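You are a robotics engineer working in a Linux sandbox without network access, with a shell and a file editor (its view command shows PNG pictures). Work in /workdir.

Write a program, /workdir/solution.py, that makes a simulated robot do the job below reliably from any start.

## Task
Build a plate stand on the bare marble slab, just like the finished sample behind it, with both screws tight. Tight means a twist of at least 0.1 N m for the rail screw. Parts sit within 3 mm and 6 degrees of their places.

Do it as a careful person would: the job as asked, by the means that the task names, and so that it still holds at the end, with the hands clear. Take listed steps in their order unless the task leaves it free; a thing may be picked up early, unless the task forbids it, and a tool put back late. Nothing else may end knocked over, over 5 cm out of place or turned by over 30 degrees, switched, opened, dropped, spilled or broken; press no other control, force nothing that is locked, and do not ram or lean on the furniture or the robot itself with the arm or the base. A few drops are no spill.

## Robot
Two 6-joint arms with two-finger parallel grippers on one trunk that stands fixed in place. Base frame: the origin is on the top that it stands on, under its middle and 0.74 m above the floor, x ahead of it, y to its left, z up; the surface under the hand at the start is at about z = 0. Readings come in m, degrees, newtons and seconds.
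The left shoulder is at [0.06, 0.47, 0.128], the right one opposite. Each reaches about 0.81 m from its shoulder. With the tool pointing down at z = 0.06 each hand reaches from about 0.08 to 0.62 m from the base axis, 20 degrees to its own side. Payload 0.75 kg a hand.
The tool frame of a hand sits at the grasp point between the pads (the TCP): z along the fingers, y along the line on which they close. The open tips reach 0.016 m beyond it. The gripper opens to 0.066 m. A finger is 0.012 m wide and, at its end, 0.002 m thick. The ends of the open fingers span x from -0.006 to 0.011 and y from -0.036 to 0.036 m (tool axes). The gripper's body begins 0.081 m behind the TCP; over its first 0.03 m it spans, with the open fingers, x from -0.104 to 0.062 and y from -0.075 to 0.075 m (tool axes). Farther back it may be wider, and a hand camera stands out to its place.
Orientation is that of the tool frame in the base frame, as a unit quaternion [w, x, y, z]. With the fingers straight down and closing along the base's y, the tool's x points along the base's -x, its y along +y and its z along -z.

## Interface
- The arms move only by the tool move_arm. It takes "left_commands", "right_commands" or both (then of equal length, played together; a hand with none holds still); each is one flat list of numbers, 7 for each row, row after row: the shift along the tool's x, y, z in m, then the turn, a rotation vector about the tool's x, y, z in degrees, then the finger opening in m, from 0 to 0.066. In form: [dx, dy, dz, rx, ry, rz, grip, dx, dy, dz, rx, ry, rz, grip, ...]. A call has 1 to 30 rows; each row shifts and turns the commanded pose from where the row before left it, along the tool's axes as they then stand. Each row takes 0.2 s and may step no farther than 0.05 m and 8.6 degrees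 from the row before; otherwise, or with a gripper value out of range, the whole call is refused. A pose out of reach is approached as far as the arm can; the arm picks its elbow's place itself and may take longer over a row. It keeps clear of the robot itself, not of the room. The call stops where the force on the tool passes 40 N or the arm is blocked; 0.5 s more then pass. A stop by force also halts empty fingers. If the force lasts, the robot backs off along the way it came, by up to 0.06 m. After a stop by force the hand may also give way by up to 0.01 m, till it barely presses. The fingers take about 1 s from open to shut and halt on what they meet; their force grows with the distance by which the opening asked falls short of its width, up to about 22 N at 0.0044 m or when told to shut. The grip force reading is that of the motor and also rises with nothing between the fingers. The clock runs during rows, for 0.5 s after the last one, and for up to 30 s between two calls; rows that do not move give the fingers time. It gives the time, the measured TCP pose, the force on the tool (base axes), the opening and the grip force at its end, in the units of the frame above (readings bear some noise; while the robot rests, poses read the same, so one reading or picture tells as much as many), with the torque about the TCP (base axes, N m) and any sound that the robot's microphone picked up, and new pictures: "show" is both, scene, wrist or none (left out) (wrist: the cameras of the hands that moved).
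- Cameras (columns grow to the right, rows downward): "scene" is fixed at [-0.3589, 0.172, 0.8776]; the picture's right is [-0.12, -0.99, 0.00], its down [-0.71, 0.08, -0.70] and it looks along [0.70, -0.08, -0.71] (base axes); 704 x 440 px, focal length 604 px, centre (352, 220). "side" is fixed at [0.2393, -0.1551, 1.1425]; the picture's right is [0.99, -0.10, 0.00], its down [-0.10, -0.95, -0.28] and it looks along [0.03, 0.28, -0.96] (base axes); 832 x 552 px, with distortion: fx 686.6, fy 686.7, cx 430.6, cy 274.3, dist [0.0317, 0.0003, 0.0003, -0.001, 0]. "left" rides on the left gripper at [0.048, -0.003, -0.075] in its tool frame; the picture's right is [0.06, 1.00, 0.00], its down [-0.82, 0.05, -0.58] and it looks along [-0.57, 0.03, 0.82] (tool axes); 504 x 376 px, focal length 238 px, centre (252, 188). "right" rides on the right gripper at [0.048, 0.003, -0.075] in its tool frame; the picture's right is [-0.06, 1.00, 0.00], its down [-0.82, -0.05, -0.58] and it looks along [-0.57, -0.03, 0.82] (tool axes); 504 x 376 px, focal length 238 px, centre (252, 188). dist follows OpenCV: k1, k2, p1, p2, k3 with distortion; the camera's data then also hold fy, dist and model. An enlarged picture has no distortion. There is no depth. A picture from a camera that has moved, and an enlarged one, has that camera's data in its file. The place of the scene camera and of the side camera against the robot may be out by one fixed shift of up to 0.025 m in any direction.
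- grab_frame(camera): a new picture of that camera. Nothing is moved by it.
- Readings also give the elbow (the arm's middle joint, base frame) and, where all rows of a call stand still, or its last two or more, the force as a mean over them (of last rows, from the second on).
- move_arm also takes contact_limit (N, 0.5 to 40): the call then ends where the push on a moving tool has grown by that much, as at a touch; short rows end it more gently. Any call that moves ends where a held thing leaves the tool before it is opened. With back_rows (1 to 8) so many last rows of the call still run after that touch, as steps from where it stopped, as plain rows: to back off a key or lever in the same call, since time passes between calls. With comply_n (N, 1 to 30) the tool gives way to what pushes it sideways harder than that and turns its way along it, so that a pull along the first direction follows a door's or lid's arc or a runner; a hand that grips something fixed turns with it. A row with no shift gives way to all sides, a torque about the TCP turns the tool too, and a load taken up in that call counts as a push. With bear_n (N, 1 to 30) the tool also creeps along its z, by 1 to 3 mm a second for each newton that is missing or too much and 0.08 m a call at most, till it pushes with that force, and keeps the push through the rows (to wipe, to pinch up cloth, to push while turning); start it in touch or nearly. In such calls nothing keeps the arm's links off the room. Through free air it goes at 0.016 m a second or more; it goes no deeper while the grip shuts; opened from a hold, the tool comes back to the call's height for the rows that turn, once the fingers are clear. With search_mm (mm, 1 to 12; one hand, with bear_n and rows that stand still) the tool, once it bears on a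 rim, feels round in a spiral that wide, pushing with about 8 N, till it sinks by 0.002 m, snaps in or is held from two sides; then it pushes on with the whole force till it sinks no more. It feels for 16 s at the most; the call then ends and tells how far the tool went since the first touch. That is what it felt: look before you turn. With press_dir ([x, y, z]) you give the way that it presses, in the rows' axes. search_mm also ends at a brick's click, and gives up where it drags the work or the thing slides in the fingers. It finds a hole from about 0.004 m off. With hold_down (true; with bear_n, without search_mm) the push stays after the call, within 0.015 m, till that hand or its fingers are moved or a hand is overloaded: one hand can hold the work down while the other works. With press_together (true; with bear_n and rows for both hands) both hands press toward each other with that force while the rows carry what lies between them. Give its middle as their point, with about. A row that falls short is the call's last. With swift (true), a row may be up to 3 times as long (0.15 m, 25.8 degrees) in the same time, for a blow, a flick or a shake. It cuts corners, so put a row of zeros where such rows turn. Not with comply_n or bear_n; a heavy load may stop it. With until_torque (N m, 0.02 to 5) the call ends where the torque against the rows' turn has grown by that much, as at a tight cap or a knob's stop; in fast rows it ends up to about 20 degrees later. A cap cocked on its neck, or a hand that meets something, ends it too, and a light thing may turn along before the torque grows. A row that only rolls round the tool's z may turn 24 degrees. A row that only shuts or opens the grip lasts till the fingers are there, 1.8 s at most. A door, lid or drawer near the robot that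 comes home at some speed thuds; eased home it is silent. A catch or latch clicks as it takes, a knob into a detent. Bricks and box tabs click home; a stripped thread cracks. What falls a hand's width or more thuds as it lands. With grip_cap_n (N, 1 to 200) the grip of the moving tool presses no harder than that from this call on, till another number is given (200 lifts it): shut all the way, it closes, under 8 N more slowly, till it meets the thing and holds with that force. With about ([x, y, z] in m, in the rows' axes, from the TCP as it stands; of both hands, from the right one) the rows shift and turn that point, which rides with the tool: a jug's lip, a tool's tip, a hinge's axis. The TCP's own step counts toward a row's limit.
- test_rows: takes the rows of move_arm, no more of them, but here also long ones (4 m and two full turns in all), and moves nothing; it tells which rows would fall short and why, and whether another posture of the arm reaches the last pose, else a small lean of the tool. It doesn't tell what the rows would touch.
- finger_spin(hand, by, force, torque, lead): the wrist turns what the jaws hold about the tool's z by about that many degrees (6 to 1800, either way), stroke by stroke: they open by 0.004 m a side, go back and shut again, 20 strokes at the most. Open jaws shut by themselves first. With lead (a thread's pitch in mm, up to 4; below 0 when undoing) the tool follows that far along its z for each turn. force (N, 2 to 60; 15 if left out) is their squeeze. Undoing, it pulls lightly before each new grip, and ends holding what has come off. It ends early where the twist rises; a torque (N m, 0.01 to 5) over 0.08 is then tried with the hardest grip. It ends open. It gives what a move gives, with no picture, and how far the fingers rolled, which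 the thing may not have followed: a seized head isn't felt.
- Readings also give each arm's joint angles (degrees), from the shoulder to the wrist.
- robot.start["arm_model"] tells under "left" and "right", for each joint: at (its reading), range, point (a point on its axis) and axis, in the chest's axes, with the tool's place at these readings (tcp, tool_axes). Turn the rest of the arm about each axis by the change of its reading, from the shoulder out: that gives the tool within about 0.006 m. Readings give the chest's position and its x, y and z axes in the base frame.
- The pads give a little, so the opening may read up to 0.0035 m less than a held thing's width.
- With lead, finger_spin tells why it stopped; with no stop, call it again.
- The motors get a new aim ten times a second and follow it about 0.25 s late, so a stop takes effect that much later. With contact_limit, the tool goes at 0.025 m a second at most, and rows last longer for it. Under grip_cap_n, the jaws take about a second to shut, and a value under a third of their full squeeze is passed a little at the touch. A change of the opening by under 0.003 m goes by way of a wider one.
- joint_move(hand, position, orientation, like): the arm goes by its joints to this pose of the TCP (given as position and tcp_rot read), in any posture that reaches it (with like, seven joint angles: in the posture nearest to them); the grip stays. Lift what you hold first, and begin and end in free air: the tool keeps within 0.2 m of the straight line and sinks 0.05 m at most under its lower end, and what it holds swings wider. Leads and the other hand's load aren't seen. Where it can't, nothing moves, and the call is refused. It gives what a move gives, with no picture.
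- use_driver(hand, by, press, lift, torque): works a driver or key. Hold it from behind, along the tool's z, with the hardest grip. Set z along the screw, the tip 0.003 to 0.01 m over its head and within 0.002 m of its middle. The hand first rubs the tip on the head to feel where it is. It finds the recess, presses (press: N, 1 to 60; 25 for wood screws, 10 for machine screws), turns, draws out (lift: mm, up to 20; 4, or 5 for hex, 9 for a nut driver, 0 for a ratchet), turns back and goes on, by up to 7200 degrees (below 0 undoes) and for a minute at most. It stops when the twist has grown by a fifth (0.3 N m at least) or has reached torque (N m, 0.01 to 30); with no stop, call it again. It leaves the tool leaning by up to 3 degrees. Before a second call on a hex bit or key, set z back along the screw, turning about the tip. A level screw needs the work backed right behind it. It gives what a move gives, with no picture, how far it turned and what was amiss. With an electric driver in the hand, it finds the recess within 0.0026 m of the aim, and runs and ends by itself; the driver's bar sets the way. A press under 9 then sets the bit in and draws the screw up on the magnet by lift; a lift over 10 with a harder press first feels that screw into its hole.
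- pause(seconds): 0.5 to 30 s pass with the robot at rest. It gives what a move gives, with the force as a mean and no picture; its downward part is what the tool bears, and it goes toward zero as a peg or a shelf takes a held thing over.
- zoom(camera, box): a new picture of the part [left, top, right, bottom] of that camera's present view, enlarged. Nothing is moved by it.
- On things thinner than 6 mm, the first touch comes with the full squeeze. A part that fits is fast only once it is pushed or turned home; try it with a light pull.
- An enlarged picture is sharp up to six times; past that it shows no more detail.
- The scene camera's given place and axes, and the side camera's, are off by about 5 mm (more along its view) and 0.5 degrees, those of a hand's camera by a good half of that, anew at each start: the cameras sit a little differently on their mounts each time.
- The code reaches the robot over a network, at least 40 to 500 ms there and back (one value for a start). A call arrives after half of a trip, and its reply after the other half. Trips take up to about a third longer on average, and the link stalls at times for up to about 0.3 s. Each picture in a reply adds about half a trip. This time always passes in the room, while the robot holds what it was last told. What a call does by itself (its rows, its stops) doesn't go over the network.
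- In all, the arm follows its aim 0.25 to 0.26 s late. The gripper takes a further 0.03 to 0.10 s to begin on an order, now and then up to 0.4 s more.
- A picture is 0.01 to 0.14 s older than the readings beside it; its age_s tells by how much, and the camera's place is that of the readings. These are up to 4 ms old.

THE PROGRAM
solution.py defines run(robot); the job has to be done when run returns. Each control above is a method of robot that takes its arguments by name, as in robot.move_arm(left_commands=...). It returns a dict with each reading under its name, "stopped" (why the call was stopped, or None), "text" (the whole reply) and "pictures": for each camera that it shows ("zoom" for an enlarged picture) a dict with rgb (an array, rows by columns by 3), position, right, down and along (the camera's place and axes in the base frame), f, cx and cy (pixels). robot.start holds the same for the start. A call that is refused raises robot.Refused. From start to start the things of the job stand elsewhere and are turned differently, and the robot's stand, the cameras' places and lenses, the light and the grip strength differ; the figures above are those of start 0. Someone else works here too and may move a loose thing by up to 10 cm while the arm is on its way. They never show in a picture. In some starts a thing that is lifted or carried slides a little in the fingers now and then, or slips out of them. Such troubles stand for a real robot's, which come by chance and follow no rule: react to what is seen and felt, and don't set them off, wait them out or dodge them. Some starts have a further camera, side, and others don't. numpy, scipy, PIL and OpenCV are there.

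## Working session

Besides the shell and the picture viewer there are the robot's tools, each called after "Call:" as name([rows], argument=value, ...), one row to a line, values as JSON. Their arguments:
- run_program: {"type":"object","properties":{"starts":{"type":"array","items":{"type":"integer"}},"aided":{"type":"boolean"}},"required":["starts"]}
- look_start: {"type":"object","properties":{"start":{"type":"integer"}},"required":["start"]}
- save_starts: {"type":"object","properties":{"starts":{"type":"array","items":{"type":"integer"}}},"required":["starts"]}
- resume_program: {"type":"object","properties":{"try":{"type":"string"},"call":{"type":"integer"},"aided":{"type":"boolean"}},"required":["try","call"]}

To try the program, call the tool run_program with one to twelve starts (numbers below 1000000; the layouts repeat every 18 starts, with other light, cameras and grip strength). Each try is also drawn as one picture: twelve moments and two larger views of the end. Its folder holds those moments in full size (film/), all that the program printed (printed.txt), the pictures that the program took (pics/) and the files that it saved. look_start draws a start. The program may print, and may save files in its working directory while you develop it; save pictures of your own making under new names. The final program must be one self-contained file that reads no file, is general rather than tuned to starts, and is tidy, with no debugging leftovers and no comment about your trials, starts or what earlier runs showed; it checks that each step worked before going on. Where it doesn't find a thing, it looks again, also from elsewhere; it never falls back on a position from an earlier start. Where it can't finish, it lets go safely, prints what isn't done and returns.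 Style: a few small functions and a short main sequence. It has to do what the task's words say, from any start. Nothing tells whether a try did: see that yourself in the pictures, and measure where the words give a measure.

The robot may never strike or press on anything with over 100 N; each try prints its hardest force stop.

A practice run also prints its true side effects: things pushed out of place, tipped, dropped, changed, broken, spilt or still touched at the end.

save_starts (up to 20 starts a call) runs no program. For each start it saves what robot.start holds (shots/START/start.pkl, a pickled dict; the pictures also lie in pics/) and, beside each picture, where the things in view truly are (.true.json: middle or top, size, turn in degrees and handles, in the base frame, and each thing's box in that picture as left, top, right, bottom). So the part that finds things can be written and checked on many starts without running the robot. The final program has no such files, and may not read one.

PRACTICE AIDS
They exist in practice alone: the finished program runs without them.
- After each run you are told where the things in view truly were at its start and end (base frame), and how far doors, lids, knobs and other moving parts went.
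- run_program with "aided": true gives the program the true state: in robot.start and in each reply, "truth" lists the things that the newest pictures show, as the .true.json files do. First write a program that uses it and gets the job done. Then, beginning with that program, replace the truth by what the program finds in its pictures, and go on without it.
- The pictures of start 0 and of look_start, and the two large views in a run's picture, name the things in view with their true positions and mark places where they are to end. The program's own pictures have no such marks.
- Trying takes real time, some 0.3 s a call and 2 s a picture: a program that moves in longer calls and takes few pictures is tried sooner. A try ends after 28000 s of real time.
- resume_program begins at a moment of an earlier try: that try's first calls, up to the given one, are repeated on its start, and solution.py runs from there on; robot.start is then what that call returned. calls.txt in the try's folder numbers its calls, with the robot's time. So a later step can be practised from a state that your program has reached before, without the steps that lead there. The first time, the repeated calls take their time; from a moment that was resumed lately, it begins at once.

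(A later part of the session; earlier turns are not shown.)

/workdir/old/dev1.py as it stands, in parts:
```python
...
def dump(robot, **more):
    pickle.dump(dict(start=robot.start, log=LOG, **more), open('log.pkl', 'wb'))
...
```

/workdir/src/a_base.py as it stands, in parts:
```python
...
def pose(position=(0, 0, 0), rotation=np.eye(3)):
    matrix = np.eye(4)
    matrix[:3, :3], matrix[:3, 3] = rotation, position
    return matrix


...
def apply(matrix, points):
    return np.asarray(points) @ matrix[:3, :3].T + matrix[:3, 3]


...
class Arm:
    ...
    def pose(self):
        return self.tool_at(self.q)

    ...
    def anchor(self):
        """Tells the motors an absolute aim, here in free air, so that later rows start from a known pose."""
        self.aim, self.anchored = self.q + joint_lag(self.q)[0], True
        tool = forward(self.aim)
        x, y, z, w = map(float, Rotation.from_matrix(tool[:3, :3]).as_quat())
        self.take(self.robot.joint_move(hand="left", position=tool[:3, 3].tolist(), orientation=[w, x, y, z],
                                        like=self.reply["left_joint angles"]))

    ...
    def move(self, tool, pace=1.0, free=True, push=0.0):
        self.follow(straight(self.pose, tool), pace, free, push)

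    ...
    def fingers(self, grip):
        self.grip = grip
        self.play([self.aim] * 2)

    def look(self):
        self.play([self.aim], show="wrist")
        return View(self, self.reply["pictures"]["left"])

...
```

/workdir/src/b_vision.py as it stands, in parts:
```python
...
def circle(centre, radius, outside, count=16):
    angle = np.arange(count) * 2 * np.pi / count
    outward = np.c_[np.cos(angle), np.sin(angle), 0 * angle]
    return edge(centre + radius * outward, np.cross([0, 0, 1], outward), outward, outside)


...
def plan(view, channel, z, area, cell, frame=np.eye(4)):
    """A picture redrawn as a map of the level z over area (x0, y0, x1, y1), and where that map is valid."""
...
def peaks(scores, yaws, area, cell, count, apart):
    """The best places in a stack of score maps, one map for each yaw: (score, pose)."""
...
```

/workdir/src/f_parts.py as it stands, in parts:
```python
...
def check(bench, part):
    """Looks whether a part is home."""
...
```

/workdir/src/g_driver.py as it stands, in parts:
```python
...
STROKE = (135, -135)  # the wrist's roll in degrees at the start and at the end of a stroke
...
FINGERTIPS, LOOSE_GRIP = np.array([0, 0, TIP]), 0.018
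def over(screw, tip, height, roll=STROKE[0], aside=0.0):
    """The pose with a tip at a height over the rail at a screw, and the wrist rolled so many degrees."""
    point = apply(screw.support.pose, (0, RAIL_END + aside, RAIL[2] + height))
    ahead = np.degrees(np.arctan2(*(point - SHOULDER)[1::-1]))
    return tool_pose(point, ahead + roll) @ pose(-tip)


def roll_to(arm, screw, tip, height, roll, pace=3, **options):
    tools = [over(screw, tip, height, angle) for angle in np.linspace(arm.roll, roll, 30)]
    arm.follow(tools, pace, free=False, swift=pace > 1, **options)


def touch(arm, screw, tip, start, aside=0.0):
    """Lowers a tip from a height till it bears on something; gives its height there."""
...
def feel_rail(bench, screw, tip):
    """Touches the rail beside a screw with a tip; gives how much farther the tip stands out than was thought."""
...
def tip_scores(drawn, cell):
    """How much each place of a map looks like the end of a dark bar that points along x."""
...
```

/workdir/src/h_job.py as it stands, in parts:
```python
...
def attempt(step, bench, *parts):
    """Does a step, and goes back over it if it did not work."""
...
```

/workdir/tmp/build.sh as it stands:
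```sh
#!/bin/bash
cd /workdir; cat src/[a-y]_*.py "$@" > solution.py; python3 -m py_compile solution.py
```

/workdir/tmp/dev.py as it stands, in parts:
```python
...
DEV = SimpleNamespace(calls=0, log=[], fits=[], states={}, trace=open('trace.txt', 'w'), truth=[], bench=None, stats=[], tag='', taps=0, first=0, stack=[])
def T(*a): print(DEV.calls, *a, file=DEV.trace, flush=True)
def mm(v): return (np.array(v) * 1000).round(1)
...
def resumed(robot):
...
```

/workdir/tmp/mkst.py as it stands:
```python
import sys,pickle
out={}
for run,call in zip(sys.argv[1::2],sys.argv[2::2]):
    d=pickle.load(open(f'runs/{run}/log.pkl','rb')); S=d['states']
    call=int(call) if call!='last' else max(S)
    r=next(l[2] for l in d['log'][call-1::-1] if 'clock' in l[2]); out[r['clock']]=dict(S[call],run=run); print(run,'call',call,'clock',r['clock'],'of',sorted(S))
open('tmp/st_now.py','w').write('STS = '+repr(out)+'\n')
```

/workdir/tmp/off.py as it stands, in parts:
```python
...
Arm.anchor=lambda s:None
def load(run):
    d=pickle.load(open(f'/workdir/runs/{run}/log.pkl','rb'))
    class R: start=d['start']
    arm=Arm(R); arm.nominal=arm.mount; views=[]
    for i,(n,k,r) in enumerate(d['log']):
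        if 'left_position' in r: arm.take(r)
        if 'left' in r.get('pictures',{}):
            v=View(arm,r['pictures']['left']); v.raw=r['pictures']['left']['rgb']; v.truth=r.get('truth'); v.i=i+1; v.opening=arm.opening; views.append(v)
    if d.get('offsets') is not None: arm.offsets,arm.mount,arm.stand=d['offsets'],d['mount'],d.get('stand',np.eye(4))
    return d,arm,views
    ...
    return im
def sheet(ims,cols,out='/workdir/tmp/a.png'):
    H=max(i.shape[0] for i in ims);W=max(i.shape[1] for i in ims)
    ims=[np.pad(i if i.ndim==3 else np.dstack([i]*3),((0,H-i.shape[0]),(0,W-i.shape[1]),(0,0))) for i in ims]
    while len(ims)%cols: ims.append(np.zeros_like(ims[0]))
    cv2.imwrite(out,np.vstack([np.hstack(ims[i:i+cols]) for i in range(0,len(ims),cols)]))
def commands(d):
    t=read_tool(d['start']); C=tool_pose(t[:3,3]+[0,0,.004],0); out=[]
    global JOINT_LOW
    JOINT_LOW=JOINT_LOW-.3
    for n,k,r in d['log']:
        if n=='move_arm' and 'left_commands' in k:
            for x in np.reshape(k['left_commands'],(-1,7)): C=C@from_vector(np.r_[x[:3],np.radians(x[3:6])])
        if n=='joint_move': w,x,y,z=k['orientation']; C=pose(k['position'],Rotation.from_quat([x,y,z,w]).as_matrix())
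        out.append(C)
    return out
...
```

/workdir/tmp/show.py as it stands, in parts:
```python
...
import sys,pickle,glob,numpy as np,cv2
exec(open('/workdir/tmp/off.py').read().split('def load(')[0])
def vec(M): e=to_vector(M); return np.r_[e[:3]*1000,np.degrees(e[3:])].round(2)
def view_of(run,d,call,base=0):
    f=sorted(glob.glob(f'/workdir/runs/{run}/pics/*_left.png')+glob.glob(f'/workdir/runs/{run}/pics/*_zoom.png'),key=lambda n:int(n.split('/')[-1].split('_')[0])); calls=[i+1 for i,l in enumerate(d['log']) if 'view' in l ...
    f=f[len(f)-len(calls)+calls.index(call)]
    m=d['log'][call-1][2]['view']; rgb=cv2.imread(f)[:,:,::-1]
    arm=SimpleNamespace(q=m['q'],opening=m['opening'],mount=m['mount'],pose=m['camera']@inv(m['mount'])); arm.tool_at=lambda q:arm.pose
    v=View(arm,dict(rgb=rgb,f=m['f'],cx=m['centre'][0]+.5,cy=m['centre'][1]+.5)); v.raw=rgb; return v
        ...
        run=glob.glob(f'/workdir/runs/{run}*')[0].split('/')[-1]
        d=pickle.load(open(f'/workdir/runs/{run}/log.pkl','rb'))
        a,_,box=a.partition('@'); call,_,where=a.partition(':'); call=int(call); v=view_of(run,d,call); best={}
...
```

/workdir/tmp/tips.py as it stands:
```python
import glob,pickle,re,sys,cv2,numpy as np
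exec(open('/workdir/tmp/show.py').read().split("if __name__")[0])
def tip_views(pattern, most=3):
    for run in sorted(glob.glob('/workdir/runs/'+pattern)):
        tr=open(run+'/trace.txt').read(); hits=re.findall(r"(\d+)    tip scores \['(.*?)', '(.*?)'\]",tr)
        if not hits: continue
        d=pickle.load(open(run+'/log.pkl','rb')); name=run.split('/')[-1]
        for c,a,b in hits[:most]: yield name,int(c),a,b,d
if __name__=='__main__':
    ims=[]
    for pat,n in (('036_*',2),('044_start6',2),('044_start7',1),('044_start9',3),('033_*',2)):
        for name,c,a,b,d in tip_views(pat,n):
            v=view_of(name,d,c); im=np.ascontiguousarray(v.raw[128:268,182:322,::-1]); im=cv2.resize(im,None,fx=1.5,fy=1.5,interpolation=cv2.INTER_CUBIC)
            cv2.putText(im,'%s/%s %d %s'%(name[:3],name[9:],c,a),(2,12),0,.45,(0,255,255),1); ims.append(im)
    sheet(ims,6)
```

```bash
cd /workdir; for r in 7 6 9; do echo == $r; sed -n '/=== run_down/,/=== take_driver/p' runs/044_start$r/trace.txt | grep "twirled\|touch\|TROUBLE\|!" | cut -c1-150 | grep -v "zoom\|aside -15"; done; python3 - <<'EOF'
import pickle
d=pickle.load(open('runs/044_start7/log.pkl','rb'))
n,k,r=d['log'][386]; print({a:b for a,b in k.items() if a!='left_commands'},len(k['left_commands'])//7); print(r['text'])
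EOF
```

```text
== 7
143    touch 10.1 aside 0 miss [-0.7 -1.   0. ] true [392. 134.] z[16. 48.] tilt 0 yaw -90.0
149      twirled [ 1.   0.2 -0.9] q5 -133 Mz 0.0 Fz -2.8 op 9.9
154      twirled [ 0.4  0.1 -0.1] q5 -133 Mz -0.01 Fz 1.0 op 9.7
159      twirled [-0.   0.  -0.3] q5 -132 Mz 0.06 Fz -0.1 op 9.7
164      twirled [0.8 0.3 0.3] q5 -132 Mz 0.02 Fz -3.3 op 9.7
169      twirled [ 0.2  0.3 -0.7] q5 -133 Mz -0.01 Fz -3.6 op 9.7
174      twirled [ 0.   0.2 -0.1] q5 -132 Mz 0.02 Fz -4.5 op 9.7
179      twirled [0.1 0.2 0.7] q5 -133 Mz 0.07 Fz -2.7 op 9.7
184      twirled [0.8 0.4 1.2] q5 -132 Mz 0.06 Fz -1.7 op 9.7
189      twirled [-0.4  0.1  1.4] q5 -132 Mz 0.13 Fz 2.1 op 9.7
194    ! move_arm stopped in row 8 (left hand): the held thing left the tool; the commanded pose is now the measured one F [-0.3, 0.3, -1.2]
194 TROUBLE in follow : stopped in row 8 (left hand): the held thing left the tool; the commanded pose is now the measured one
212    touch 4.1 aside 0 miss [ 0.7 -0.2  0. ] true [393. 134.] z[10. 42.] tilt 0 yaw -143.0
251    touch 10.0 aside 0 miss [0.2 0.9 0. ] true [309. 134.] z[16. 48.] tilt 0 yaw 45.0
257      twirled [-0.5  0.3 -1.2] q5 -132 Mz 0.02 Fz -3.2 op 9.7
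262      twirled [ 1.2 -0.1  0. ] q5 -133 Mz 0.01 Fz -1.9 op 9.7
267      twirled [ 0.1  0.  -0.6] q5 -133 Mz 0.01 Fz -2.9 op 9.7
272      twirled [ 1.3  0.1 -0.6] q5 -133 Mz 0.01 Fz -3.6 op 9.7
277      twirled [ 0.1  0.3 -0.5] q5 -133 Mz 0.0 Fz -4.9 op 9.7
282      twirled [-0.1  0.1 -0.1] q5 -133 Mz 0.04 Fz -2.5 op 9.7
287      twirled [0.4 0.2 0.5] q5 -132 Mz 0.02 Fz -0.8 op 9.7
292      twirled [-0.   0.3  1.4] q5 -132 Mz 0.06 Fz 3.1 op 9.7
297      twirled [ 2.6 -0.1  1.4] q5 -132 Mz 0.09 Fz -0.6 op 9.5
302      twirled [-1.   0.3  1.2] q5 -132 Mz 0.09 Fz 0.8 op 9.7
318    touch 3.9 aside 0 miss [-0.1  0.6  0. ] true [309. 134.] z[10. 42.] tilt 0 yaw -3.0
== 6
207    touch 9.7 aside 0 miss [ 0.6 -0.1  0. ] true [393. 134.] z[16. 48.] tilt 0 yaw -88.0
213      twirled [0.7 0.2 0.1] q5 -134 Mz 0.03 Fz 1.6 op 9.7
218      twirled [ 0.4  0.2 -0.6] q5 -134 Mz 0.05 Fz -0.5 op 9.7
223      twirled [ 0.3  0.3 -0.2] q5 -133 Mz 0.02 Fz 0.0 op 9.7
228      twirled [ 1.4  0.1 -0.1] q5 -134 Mz 0.05 Fz -3.7 op 9.7
233      twirled [ 1.6  0.2 -0.6] q5 -134 Mz 0.03 Fz -3.4 op 9.5
238      twirled [1.6 0.2 0.4] q5 -134 Mz -0.01 Fz 0.3 op 9.7
243      twirled [1.4 0.4 1. ] q5 -133 Mz 0.04 Fz -3.6 op 9.7
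248      twirled [1.5 0.1 1. ] q5 -134 Mz 0.07 Fz 1.2 op 9.7
253      twirled [0.3 0.1 1.1] q5 -133 Mz 0.01 Fz 3.3 op 9.7
258    ! move_arm stopped in row 8 (left hand): the held thing left the tool; the commanded pose is now the measured one F [0.6, -0.9, -0.3]
258 TROUBLE in follow : stopped in row 8 (left hand): the held thing left the tool; the commanded pose is now the measured one
277    touch 3.9 aside 0 miss [0.2 1.3 0. ] true [395. 133.] z[10. 42.] tilt 0 yaw -135.0
316    touch 9.7 aside 0 miss [0.3 0.4 0. ] true [311. 134.] z[16. 48.] tilt 0 yaw 46.0
322      twirled [-1.3  0.5 -1.6] q5 -134 Mz -0.02 Fz -2.1 op 9.7
327      twirled [-0.9  0.4 -1.5] q5 -134 Mz 0.01 Fz 0.6 op 9.7
332      twirled [-0.2  0.2 -0.8] q5 -134 Mz -0.01 Fz 0.3 op 9.7
337      twirled [0.1 0.  0.3] q5 -134 Mz 0.03 Fz -1.4 op 9.5
342      twirled [-1.2  0.4 -0.5] q5 -134 Mz 0.05 Fz -1.6 op 9.5
347      twirled [-0.3  0.2  0.2] q5 -134 Mz -0.01 Fz 3.3 op 9.5
352      twirled [0.  0.2 1.1] q5 -134 Mz 0.04 Fz -1.1 op 9.7
357      twirled [-0.4  0.1  1.2] q5 -134 Mz 0.08 Fz 0.1 op 9.7
362    ! move_arm stopped in row 12 (left hand): the held thing left the tool; the commanded pose is now the measured one F [0.8, -0.8, 1.8]
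362 TROUBLE in follow : stopped in row 12 (left hand): the held thing left the tool; the commanded pose is now the measured one
380    touch 3.9 aside 0 miss [-0.1  0.1  0. ] true [311. 133.] z[10. 42.] tilt 0 yaw -16.0
== 9
256    touch 9.9 aside 0 miss [ 0. -0.  0.] true [293. 184.] z[16. 48.] tilt 0 yaw -61.0
262      twirled [-2.6  0.6 -2.9] q5 -132 Mz 0.03 Fz -4.8 op 9.6
267      twirled [-1.6  0.5 -1.4] q5 -131 Mz 0.01 Fz -0.2 op 9.6
272      twirled [-0.4  0.5 -0.7] q5 -132 Mz -0.02 Fz 0.0 op 9.6
277      twirled [-0.9  0.5 -0.1] q5 -132 Mz -0.01 Fz 1.5 op 9.6
282      twirled [ 0.   0.3 -1. ] q5 -131 Mz 0.08 Fz -5.3 op 9.6
287      twirled [-0.7  0.4 -0.2] q5 -131 Mz 0.13 Fz 4.8 op 9.6
292      twirled [-0.1  0.4  0.6] q5 -131 Mz -0.01 Fz 2.8 op 9.6
297      twirled [-0.2  0.2  1. ] q5 -131 Mz 0.04 Fz -2.1 op 9.6
302      twirled [-1.1  0.3  1.1] q5 -131 Mz 0.12 Fz 0.9 op 9.6
307    ! move_arm stopped in row 7 (left hand): the held thing left the tool; the commanded pose is now the measured one F [-3.4, 2.8, -0.2]
307 TROUBLE in follow : stopped in row 7 (left hand): the held thing left the tool; the commanded pose is now the measured one
325    touch 3.5 aside 0 miss [-0.9 -0.7  0. ] true [293. 184.] z[10. 42.] tilt 0 yaw -112.0
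364    touch 10.1 aside 0 miss [-0.1 -0.4  0. ] true [209. 184.] z[16. 48.] tilt 0 yaw 89.0
370      twirled [-1.9  0.6 -1.4] q5 -131 Mz 0.11 Fz -6.1 op 9.6
375      twirled [-2.5  0.6 -0.9] q5 -132 Mz 0.04 Fz 2.2 op 9.6
380      twirled [-0.3  0.1 -1.4] q5 -131 Mz 0.0 Fz -2.6 op 9.6
385      twirled [-0.5  0.2 -0.1] q5 -132 Mz 0.08 Fz -0.1 op 9.6
390      twirled [ 0.2  0.1 -0.7] q5 -131 Mz 0.05 Fz 0.8 op 9.6
395      twirled [-0.5  0.4 -0.2] q5 -131 Mz 0.09 Fz -2.3 op 9.6
400      twirled [-0.5  0.6  0.4] q5 -131 Mz 0.02 Fz -1.9 op 9.6
405      twirled [0.2 0.1 1.1] q5 -131 Mz 0.03 Fz -0.9 op 9.6
410      twirled [-0.5  0.3  1. ] q5 -131 Mz 0.1 Fz 2.5 op 9.6
415    ! move_arm stopped in row 9 (left hand): the held thing left the tool; the commanded pose is now the measured one F [0.2, 0.2, 0.6]
415 TROUBLE in follow : stopped in row 9 (left hand): the held thing left the tool; the commanded pose is now the measured one
433    touch 4.2 aside 0 miss [-0.  -0.1  0. ] true [209. 184.] z[10. 42.] tilt 0 yaw 24.0
{'swift': False, 'until_torque': 0.25} 30
clock: 711.9
left_position: [0.3874, 0.1394, 0.2014]
left_tcp_rot: [-0.019, 0.684, 0.729, 0.011]
left_ft_force: [-5.4, 5.7, -4.4]
left_wrist_torque: [-0.12, -0.15, 0.02]
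left_opening: 0.0
left_gripper_force: 22.8
left_joint angles: [45.8, 23.4, 0.0, 62.6, -1.2, 96.2, -40.7]
left_elbow: [0.1809, 0.346, 0.3801]
right_position: [0.4378, -0.4699, 0.5402]
right_tcp_rot: [0.375, -0.003, 0.927, 0.0]
right_ft_force: [0.1, -0.9, 0.3]
right_wrist_torque: [0.01, 0.0, -0.05]
right_opening: 0.066
right_gripper_force: 0.1
right_joint angles: [0.0, 14.9, 0.0, 5.4, 0.1, 115.7, -0.3]
right_elbow: [0.195, -0.47, 0.4029]
left joints allow a turn about the tool's z of: [130.0, -210.0]
chest position: [0.0002, 0.0, 0.1281]
chest axes: [[1.0, 0.0, 0.0], [0.0, 1.0, 0.0], [0.0, 0.0, 1.0]]
stopped in row 29 (left hand): the held thing left the tool; the commanded pose is now the measured one
```

```bash
cd /workdir; python3 tmp/mkst.py 044_start7 131
cat > tmp/e1.py <<'EOF'
def yaw_now(b, screw):
    b.arm.look(); c = [t for t in DEV.truth if t['name'] == 'rail screw']; p = apply(DEV.W, screw.pose[:3, 3])
    t = min(c, key=lambda t: norm(np.array(t['centre'][:2]) - p[:2])); return t['yaw'], mm(t['centre']).tolist()
def stroke(b, screw, tip, height, pace, limit, end=STROKE[1]):
    arm = b.arm
    roll_to(arm, screw, tip, height + 0.003, STROKE[0])
    arm.move(over(screw, tip, height), 0.2, free=False)
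    arm.fingers(0); why = ''
    screw.support.seat = screw.support.home
    try: roll_to(arm, screw, tip, height, end, pace, push=4, **({'until_torque': limit} if limit else {}))
    except Trouble as e: why = str(e)[:60]
    q, mz, op = arm.roll, arm.reply['left_wrist_torque'][2], arm.opening
    arm.fingers(LOOSE_GRIP)
    if why: arm.move(over(screw, tip, 0.012, arm.roll), 0.5, free=False); arm.anchor()
    T('STROKE h %.1f pace %s limit %s: roll %.0f Mz %.2f op %.1f' % (height * 1000, pace, limit, q, mz, op * 1000), yaw_now(b, screw), why)
    return why
def trial(b, screw, pace, limit):
    arm = b.arm
    check(b, screw.support); arm.grip = 0
    tip = FINGERTIPS + (0, 0, feel_rail(b, screw, FINGERTIPS))
    arm.move(over(screw, tip, 0.017)); head = touch(arm, screw, tip, 0.009)
    arm.move(over(screw, tip, head + 0.008), 0.5, free=False); arm.fingers(LOOSE_GRIP); T('STROKE start', yaw_now(b, screw))
    for height in np.arange(head - 0.006, -0.0035, -0.00075): stroke(b, screw, tip, max(height, -0.001), pace, limit)
    for p, l in ((pace, 0.1), (pace, 0.2), (pace, 0.3), (3, 0.3), (3, 0.45)): stroke(b, screw, tip, -0.001, p, l, 45)
    arm.move(over(screw, tip, 0.02, arm.roll), 0.5, free=False)
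def experiment(robot):
    b = resumed(robot)
    trial(b, b.screws[0], 3, 0.15)
    attempt(mount, b, b.screws[1])
    trial(b, b.screws[1], 1, 0.15)
EOF
tmp/build.sh tmp/dev.py tmp/st_now.py tmp/e1.py
```

```text
044_start7 call 131 clock 218.1 of [30, 52, 80, 107, 131, 198, 214, 239, 320, 357, 363, 413, 421, 455, 489, 523]
```

Call:
resume_program(try="044_start7", call=131, aided=true)

```text
start 7: the program ran to its end; ended at 755 s after 270 calls; force stops 0; side effects: none; picture: runs/047_start7/film.png
truly, at the start (base frame, m): beech rail middle [0.524, 0.302, 0.01], turned 107.0 degrees; short peg middle [0.266, 0.426, 0.039], turned 88.0 degrees; short peg middle [0.265, 0.39, 0.039], turned 88.0 degrees; short peg middle [0.263, 0.354, 0.039], turned 88.0 degrees; short peg middle [0.262, 0.318, 0.039], turned 88.0 degrees; short peg middle [0.26, 0.282, 0.039], turned 88.0 degrees; beech rail middle [0.404, 0.311, 0.01], turned -83.0 degrees; long peg middle [0.314, 0.424, 0.059], turned 88.0 degrees; long peg middle [0.313, 0.388, 0.059], turned 88.0 degrees; long peg middle [0.311, 0.353, 0.059], turned 88.0 degrees; long peg middle [0.31, 0.317, 0.059], turned 88.0 degrees; long peg middle [0.308, 0.281, 0.059], turned 88.0 degrees; cutlery beaker middle [0.545, 0.123, 0.043], turned 69.0 degrees; rail screw middle [0.259, 0.243, 0.022], turned 88.0 degrees; rail screw middle [0.307, 0.241, 0.022], turned 88.0 degrees; bare marble slab middle [0.35, 0.0, 0.016], turned -90.0 degrees
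truly, at the end (base frame, m): beech rail middle [0.392, 0.03, 0.028], turned 90.0 degrees; short peg middle [0.266, 0.427, 0.039], turned 87.0 degrees; short peg middle [0.264, 0.391, 0.039], turned 87.0 degrees; short peg middle [0.263, 0.355, 0.039], turned 87.0 degrees; short peg middle [0.261, 0.319, 0.039], turned 87.0 degrees; short peg middle [0.259, 0.283, 0.039], turned 87.0 degrees; beech rail middle [0.308, 0.031, 0.028], turned -90.0 degrees; long peg middle [0.314, 0.425, 0.059], turned 87.0 degrees; long peg middle [0.312, 0.389, 0.059], turned 87.0 degrees; long peg middle [0.311, 0.353, 0.059], turned 87.0 degrees; long peg middle [0.309, 0.317, 0.059], turned 87.0 degrees; long peg middle [0.307, 0.281, 0.059], turned 87.0 degrees; cutlery beaker middle [0.35, -0.121, 0.061], turned 38.0 degrees; rail screw middle [0.308, 0.135, 0.026], turned -33.0 degrees; rail screw middle [0.392, 0.135, 0.026], turned -146.0 degrees; bare marble slab middle [0.35, 0.001, 0.016], turned -90.0 degrees
!67 !75 !83 !91 !99 !107 !115 s1 !227 !235 | 270 calls 1059 s
```

```bash
cd /workdir; grep "STROKE\|REFUSED\|Error" runs/047_start7/trace.txt | cut -c1-190
```

```text
15 STROKE start (-90.0, [392.0, 134.0, 32.0])
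21 STROKE h 3.8 pace 3 limit 0.15: roll -132 Mz 0.03 op 9.9 (1.0, [392.0, 134.0, 31.0]) 
27 STROKE h 3.0 pace 3 limit 0.15: roll -132 Mz -0.02 op 9.7 (96.0, [392.0, 134.0, 30.0]) 
33 STROKE h 2.3 pace 3 limit 0.15: roll -132 Mz 0.01 op 9.7 (-171.0, [392.0, 134.0, 30.0]) 
39 STROKE h 1.5 pace 3 limit 0.15: roll -132 Mz 0.05 op 9.7 (-75.0, [391.0, 134.0, 29.0]) 
45 STROKE h 0.8 pace 3 limit 0.15: roll -132 Mz 0.08 op 9.7 (18.0, [391.0, 134.0, 28.0]) 
51 STROKE h 0.0 pace 3 limit 0.15: roll -132 Mz 0.02 op 9.7 (110.0, [391.0, 134.0, 28.0]) 
57 STROKE h -0.7 pace 3 limit 0.15: roll -132 Mz 0.05 op 9.7 (-160.0, [391.0, 134.0, 27.0]) 
63 STROKE h -1.0 pace 3 limit 0.15: roll -132 Mz 0.08 op 9.7 (-69.0, [391.0, 134.0, 26.0]) 
71 STROKE h -1.0 pace 3 limit 0.15: roll -120 Mz -0.08 op 9.5 (-144.0, [391.0, 134.0, 26.0]) stopped in row 15 (left hand): the torque grew by the amount
79 STROKE h -1.0 pace 3 limit 0.15: roll -133 Mz -0.02 op 0.0 (-145.0, [388.0, 135.0, 26.0]) stopped in row 15 (left hand): the held thing left the tool;
87 STROKE h -1.0 pace 3 limit 0.1: roll 100 Mz -0.04 op 0.0 (-145.0, [389.0, 135.0, 26.0]) stopped in row 4 (left hand): the held thing left the tool; 
95 STROKE h -1.0 pace 3 limit 0.2: roll 98 Mz -0.02 op 0.0 (-146.0, [390.0, 135.0, 26.0]) stopped in row 4 (left hand): the held thing left the tool; 
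103 STROKE h -1.0 pace 3 limit 0.3: roll 90 Mz 0.01 op 0.0 (-146.0, [390.0, 136.0, 26.0]) stopped in row 6 (left hand): the held thing left the tool; 
111 STROKE h -1.0 pace 3 limit 0.3: roll 98 Mz -0.04 op 0.0 (-146.0, [391.0, 136.0, 26.0]) stopped in row 4 (left hand): the held thing left the tool; 
119 STROKE h -1.0 pace 3 limit 0.45: roll 86 Mz 0.03 op 0.0 (-146.0, [391.0, 136.0, 26.0]) stopped in row 6 (left hand): the held thing left the tool; 
160 STROKE start (45.0, [307.0, 135.0, 32.0])
167 STROKE h 4.3 pace 1 limit 0.15: roll -133 Mz -0.01 op 9.7 (137.0, [307.0, 135.0, 31.0]) 
174 STROKE h 3.5 pace 1 limit 0.15: roll -133 Mz 0.06 op 9.7 (-129.0, [307.0, 135.0, 30.0]) 
181 STROKE h 2.8 pace 1 limit 0.15: roll -132 Mz 0.08 op 9.7 (-35.0, [307.0, 135.0, 30.0]) 
188 STROKE h 2.0 pace 1 limit 0.15: roll -132 Mz 0.03 op 9.5 (59.0, [307.0, 135.0, 29.0]) 
195 STROKE h 1.3 pace 1 limit 0.15: roll -133 Mz 0.02 op 9.7 (158.0, [307.0, 135.0, 28.0]) 
202 STROKE h 0.5 pace 1 limit 0.15: roll -133 Mz 0.04 op 9.7 (-112.0, [307.0, 135.0, 28.0]) 
209 STROKE h -0.2 pace 1 limit 0.15: roll -133 Mz 0.06 op 9.7 (-21.0, [307.0, 135.0, 27.0]) 
216 STROKE h -1.0 pace 1 limit 0.15: roll -132 Mz 0.09 op 9.7 (70.0, [307.0, 135.0, 26.0]) 
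223 STROKE h -1.0 pace 1 limit 0.15: roll -132 Mz 0.08 op 9.7 (-12.0, [307.0, 135.0, 26.0]) 
231 STROKE h -1.0 pace 1 limit 0.15: roll 87 Mz 0.01 op 0.0 (-15.0, [307.0, 136.0, 26.0]) stopped in row 11 (left hand): the held thing left the tool;
239 STROKE h -1.0 pace 1 limit 0.15: roll 6 Mz -0.04 op 0.0 (-21.0, [308.0, 135.0, 26.0]) stopped in row 22 (left hand): the held thing left the tool;
245 STROKE h -1.0 pace 1 limit 0.1: roll 48 Mz 0.09 op 9.7 (-23.0, [308.0, 135.0, 26.0]) 
251 STROKE h -1.0 pace 1 limit 0.2: roll 48 Mz 0.05 op 9.7 (-27.0, [308.0, 135.0, 26.0]) 
257 STROKE h -1.0 pace 1 limit 0.3: roll 48 Mz 0.06 op 9.5 (-33.0, [307.0, 135.0, 26.0]) 
263 STROKE h -1.0 pace 3 limit 0.3: roll 47 Mz 0.06 op 8.6 (-33.0, [308.0, 134.0, 26.0]) 
269 STROKE h -1.0 pace 3 limit 0.45: roll 48 Mz 0.05 op 9.5 (-33.0, [308.0, 135.0, 26.0]) 
```

```bash
cd /workdir; ls runs/046_start9/pics | head -30; grep shot runs/046_start9/trace.txt; python3 - <<'EOF'
import glob,cv2,numpy as np
exec(open('/workdir/tmp/off.py').read().split('def load(')[0]); exec('def sheet'+open('/workdir/tmp/off.py').read().split('def sheet')[1].split('def commands')[0])
ims=[]
for r in ('046_start9','045_start7'):
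    fs=sorted(glob.glob(f'runs/{r}/pics/*_zoom.png'),key=lambda n:int(n.split('/')[-1].split('_')[0]))
    fs=fs[-8:] if r[2]=='6' else fs[-10:-3]
    for f in fs:
        im=cv2.imread(f); im=cv2.resize(im,None,fx=.7,fy=.7,interpolation=cv2.INTER_AREA); cv2.putText(im,r[9:]+' '+f.split('/')[-1],(3,14),0,.5,(0,255,255),1); ims.append(im)
sheet(ims,4)
EOF
```

```text
517_left.json
517_left.png
518_zoom.json
518_zoom.png
522_left.json
522_left.png
523_zoom.json
523_zoom.png
526_left.json
526_left.png
527_zoom.json
527_zoom.png
530_left.json
530_left.png
531_zoom.json
531_zoom.png
536_left.json
536_left.png
537_zoom.json
537_zoom.png
541_left.json
541_left.png
542_zoom.json
542_zoom.png
546_left.json
546_left.png
547_zoom.json
547_zoom.png
5 shot -0.125 0.08 0.05 -45
10 shot -0.125 0.0 0.05 -45
14 shot 0 0.05 0.06 -45
18 shot 0 0.05 0.06 0
23 shot 0 0.05 0.06 -90
28 shot 0 0.21 0.05 -45
33 shot -0.125 0.08 0.02 -45
```

View /workdir/tmp/a.png

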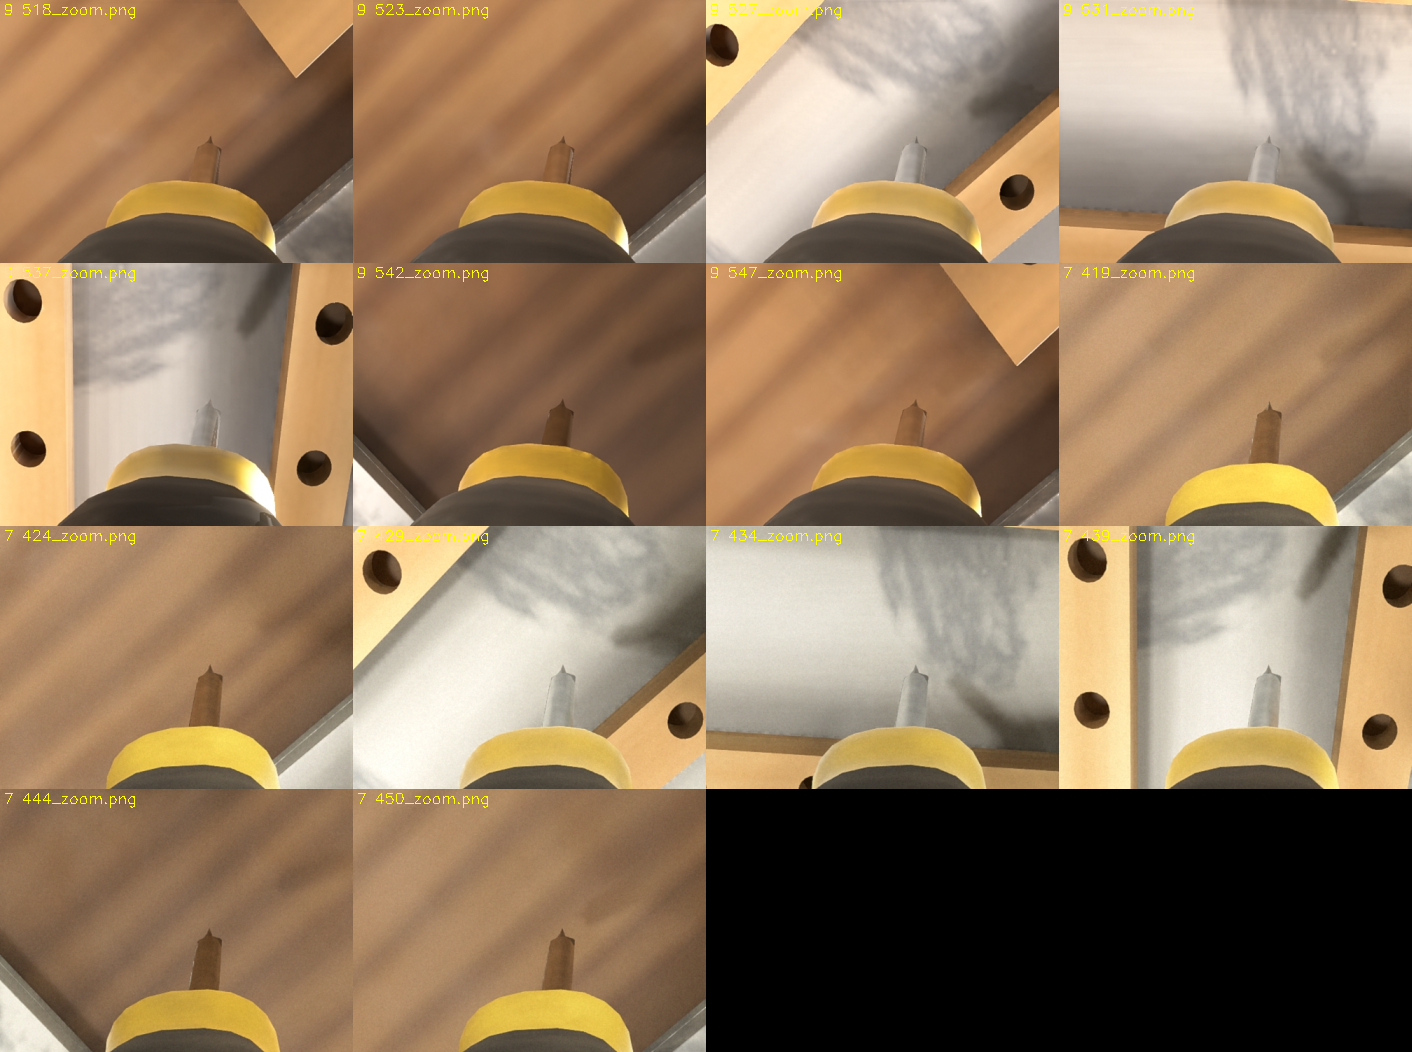

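```bash
cd /workdir; cat > tmp/tip2.py <<'EOF'
import time
exec(open('/workdir/tmp/tips.py').read().split("if __name__=='__main__':\n    ims=[]\n    for pat")[0])
area,cell=(-0.03,-0.03,0.03,0.03),0.0002
def sets():
    out=[]
    for run,calls in (('046_start9',(5,10,28,33)),('045_start7',(5,10,30,35))):
        d=pickle.load(open(f'/workdir/runs/{run}/log.pkl','rb')); out+=[(run,c,view_of(run,d,c)) for c in calls]
    for pat,n in (('036_start[1358]*',3),('044_start6',1),('044_start9',3)):
        out+=[(name,c,view_of(name,d,c)) for name,c,a,b,d in tip_views(pat,n) if name!='036_start10']
    return out
try: S=pickle.load(open('/workdir/tmp/tipset.pkl','rb'))
except Exception:
    S=[(n,c,[plan(v,ch,0.167,area,cell,v.arm.pose)[0] for ch in (np.log(v.bright+.01),v.vivid,*np.moveaxis(np.float32(v.raw),2,0)[::-1])]) for n,c,v in sets()]
    pickle.dump(S,open('/workdir/tmp/tipset.pkl','wb'))
if __name__=='__main__':
    ims=[]
    for n,c,(L,V,*rgb) in S[:12]:
        a2,c2=area,0.00025; (s,p),=peaks([tip_scores(cv2.resize(L,None,fx=.8,fy=.8,interpolation=cv2.INTER_AREA),c2)],[0],a2,c2,1,.008)
        if s<.6: p=last
        last=p; i,j=((p[:2,3]-area[:2])/cell).astype(int)
        im=cv2.resize(np.uint8(np.dstack(rgb))[j-28:j+28,max(i-45,0):i+25],None,fx=5,fy=5,interpolation=cv2.INTER_CUBIC)
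        im=np.uint8(np.clip((im/np.median(im))**1.5*130,0,255))
        for k in range(-8,5): cv2.circle(im,(225+25*k+2,5),1,(255,255,255),-1)
        cv2.drawMarker(im,(227,142),(0,255,0),0,8); cv2.putText(im,'%s %d %.2f'%(n[:3]+n[9:],c,s),(2,270),0,.5,(0,255,255),1); ims.append(im)
    sheet(ims,4)
EOF
python3 tmp/tip2.py
```

```text
Traceback (most recent call last):
  File "/workdir/tmp/tip2.py", line 19, in <module>
    if s<.6: p=last
               ^^^^
NameError: name 'last' is not defined. Did you mean: 'list'?
```

View /workdir/tmp/a.png

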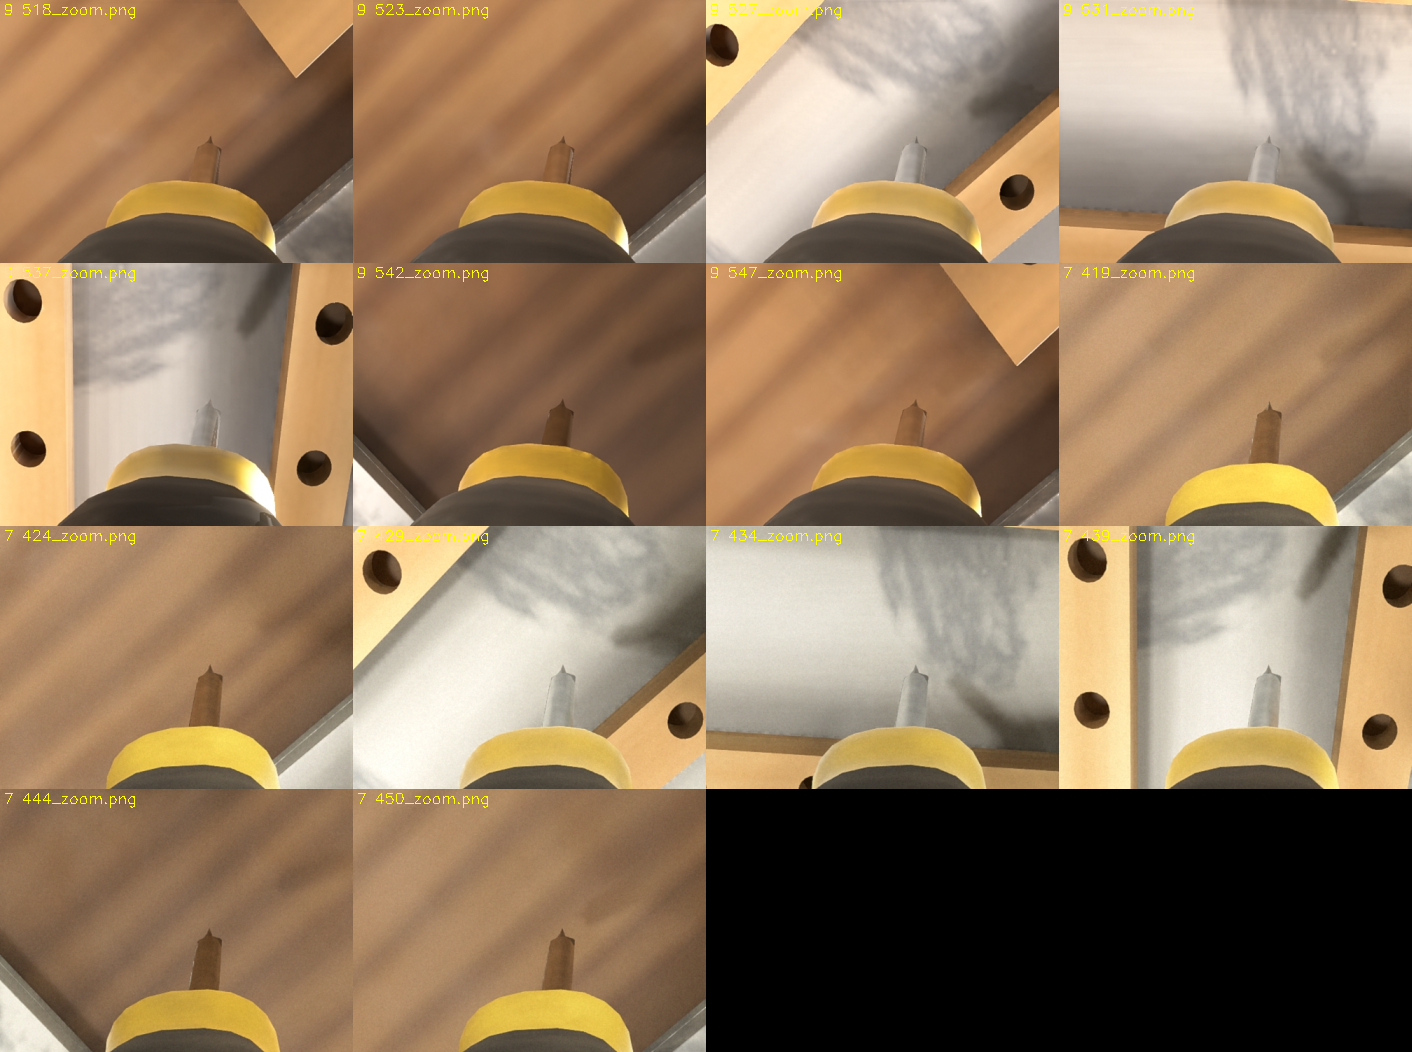

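```bash
cd /workdir; sed -i 's/    ims=\[\]$/    ims=[]; last=on_table(-0.002,0.008,0)/' tmp/tip2.py; python3 tmp/tip2.py
```

```text
(no output)
```

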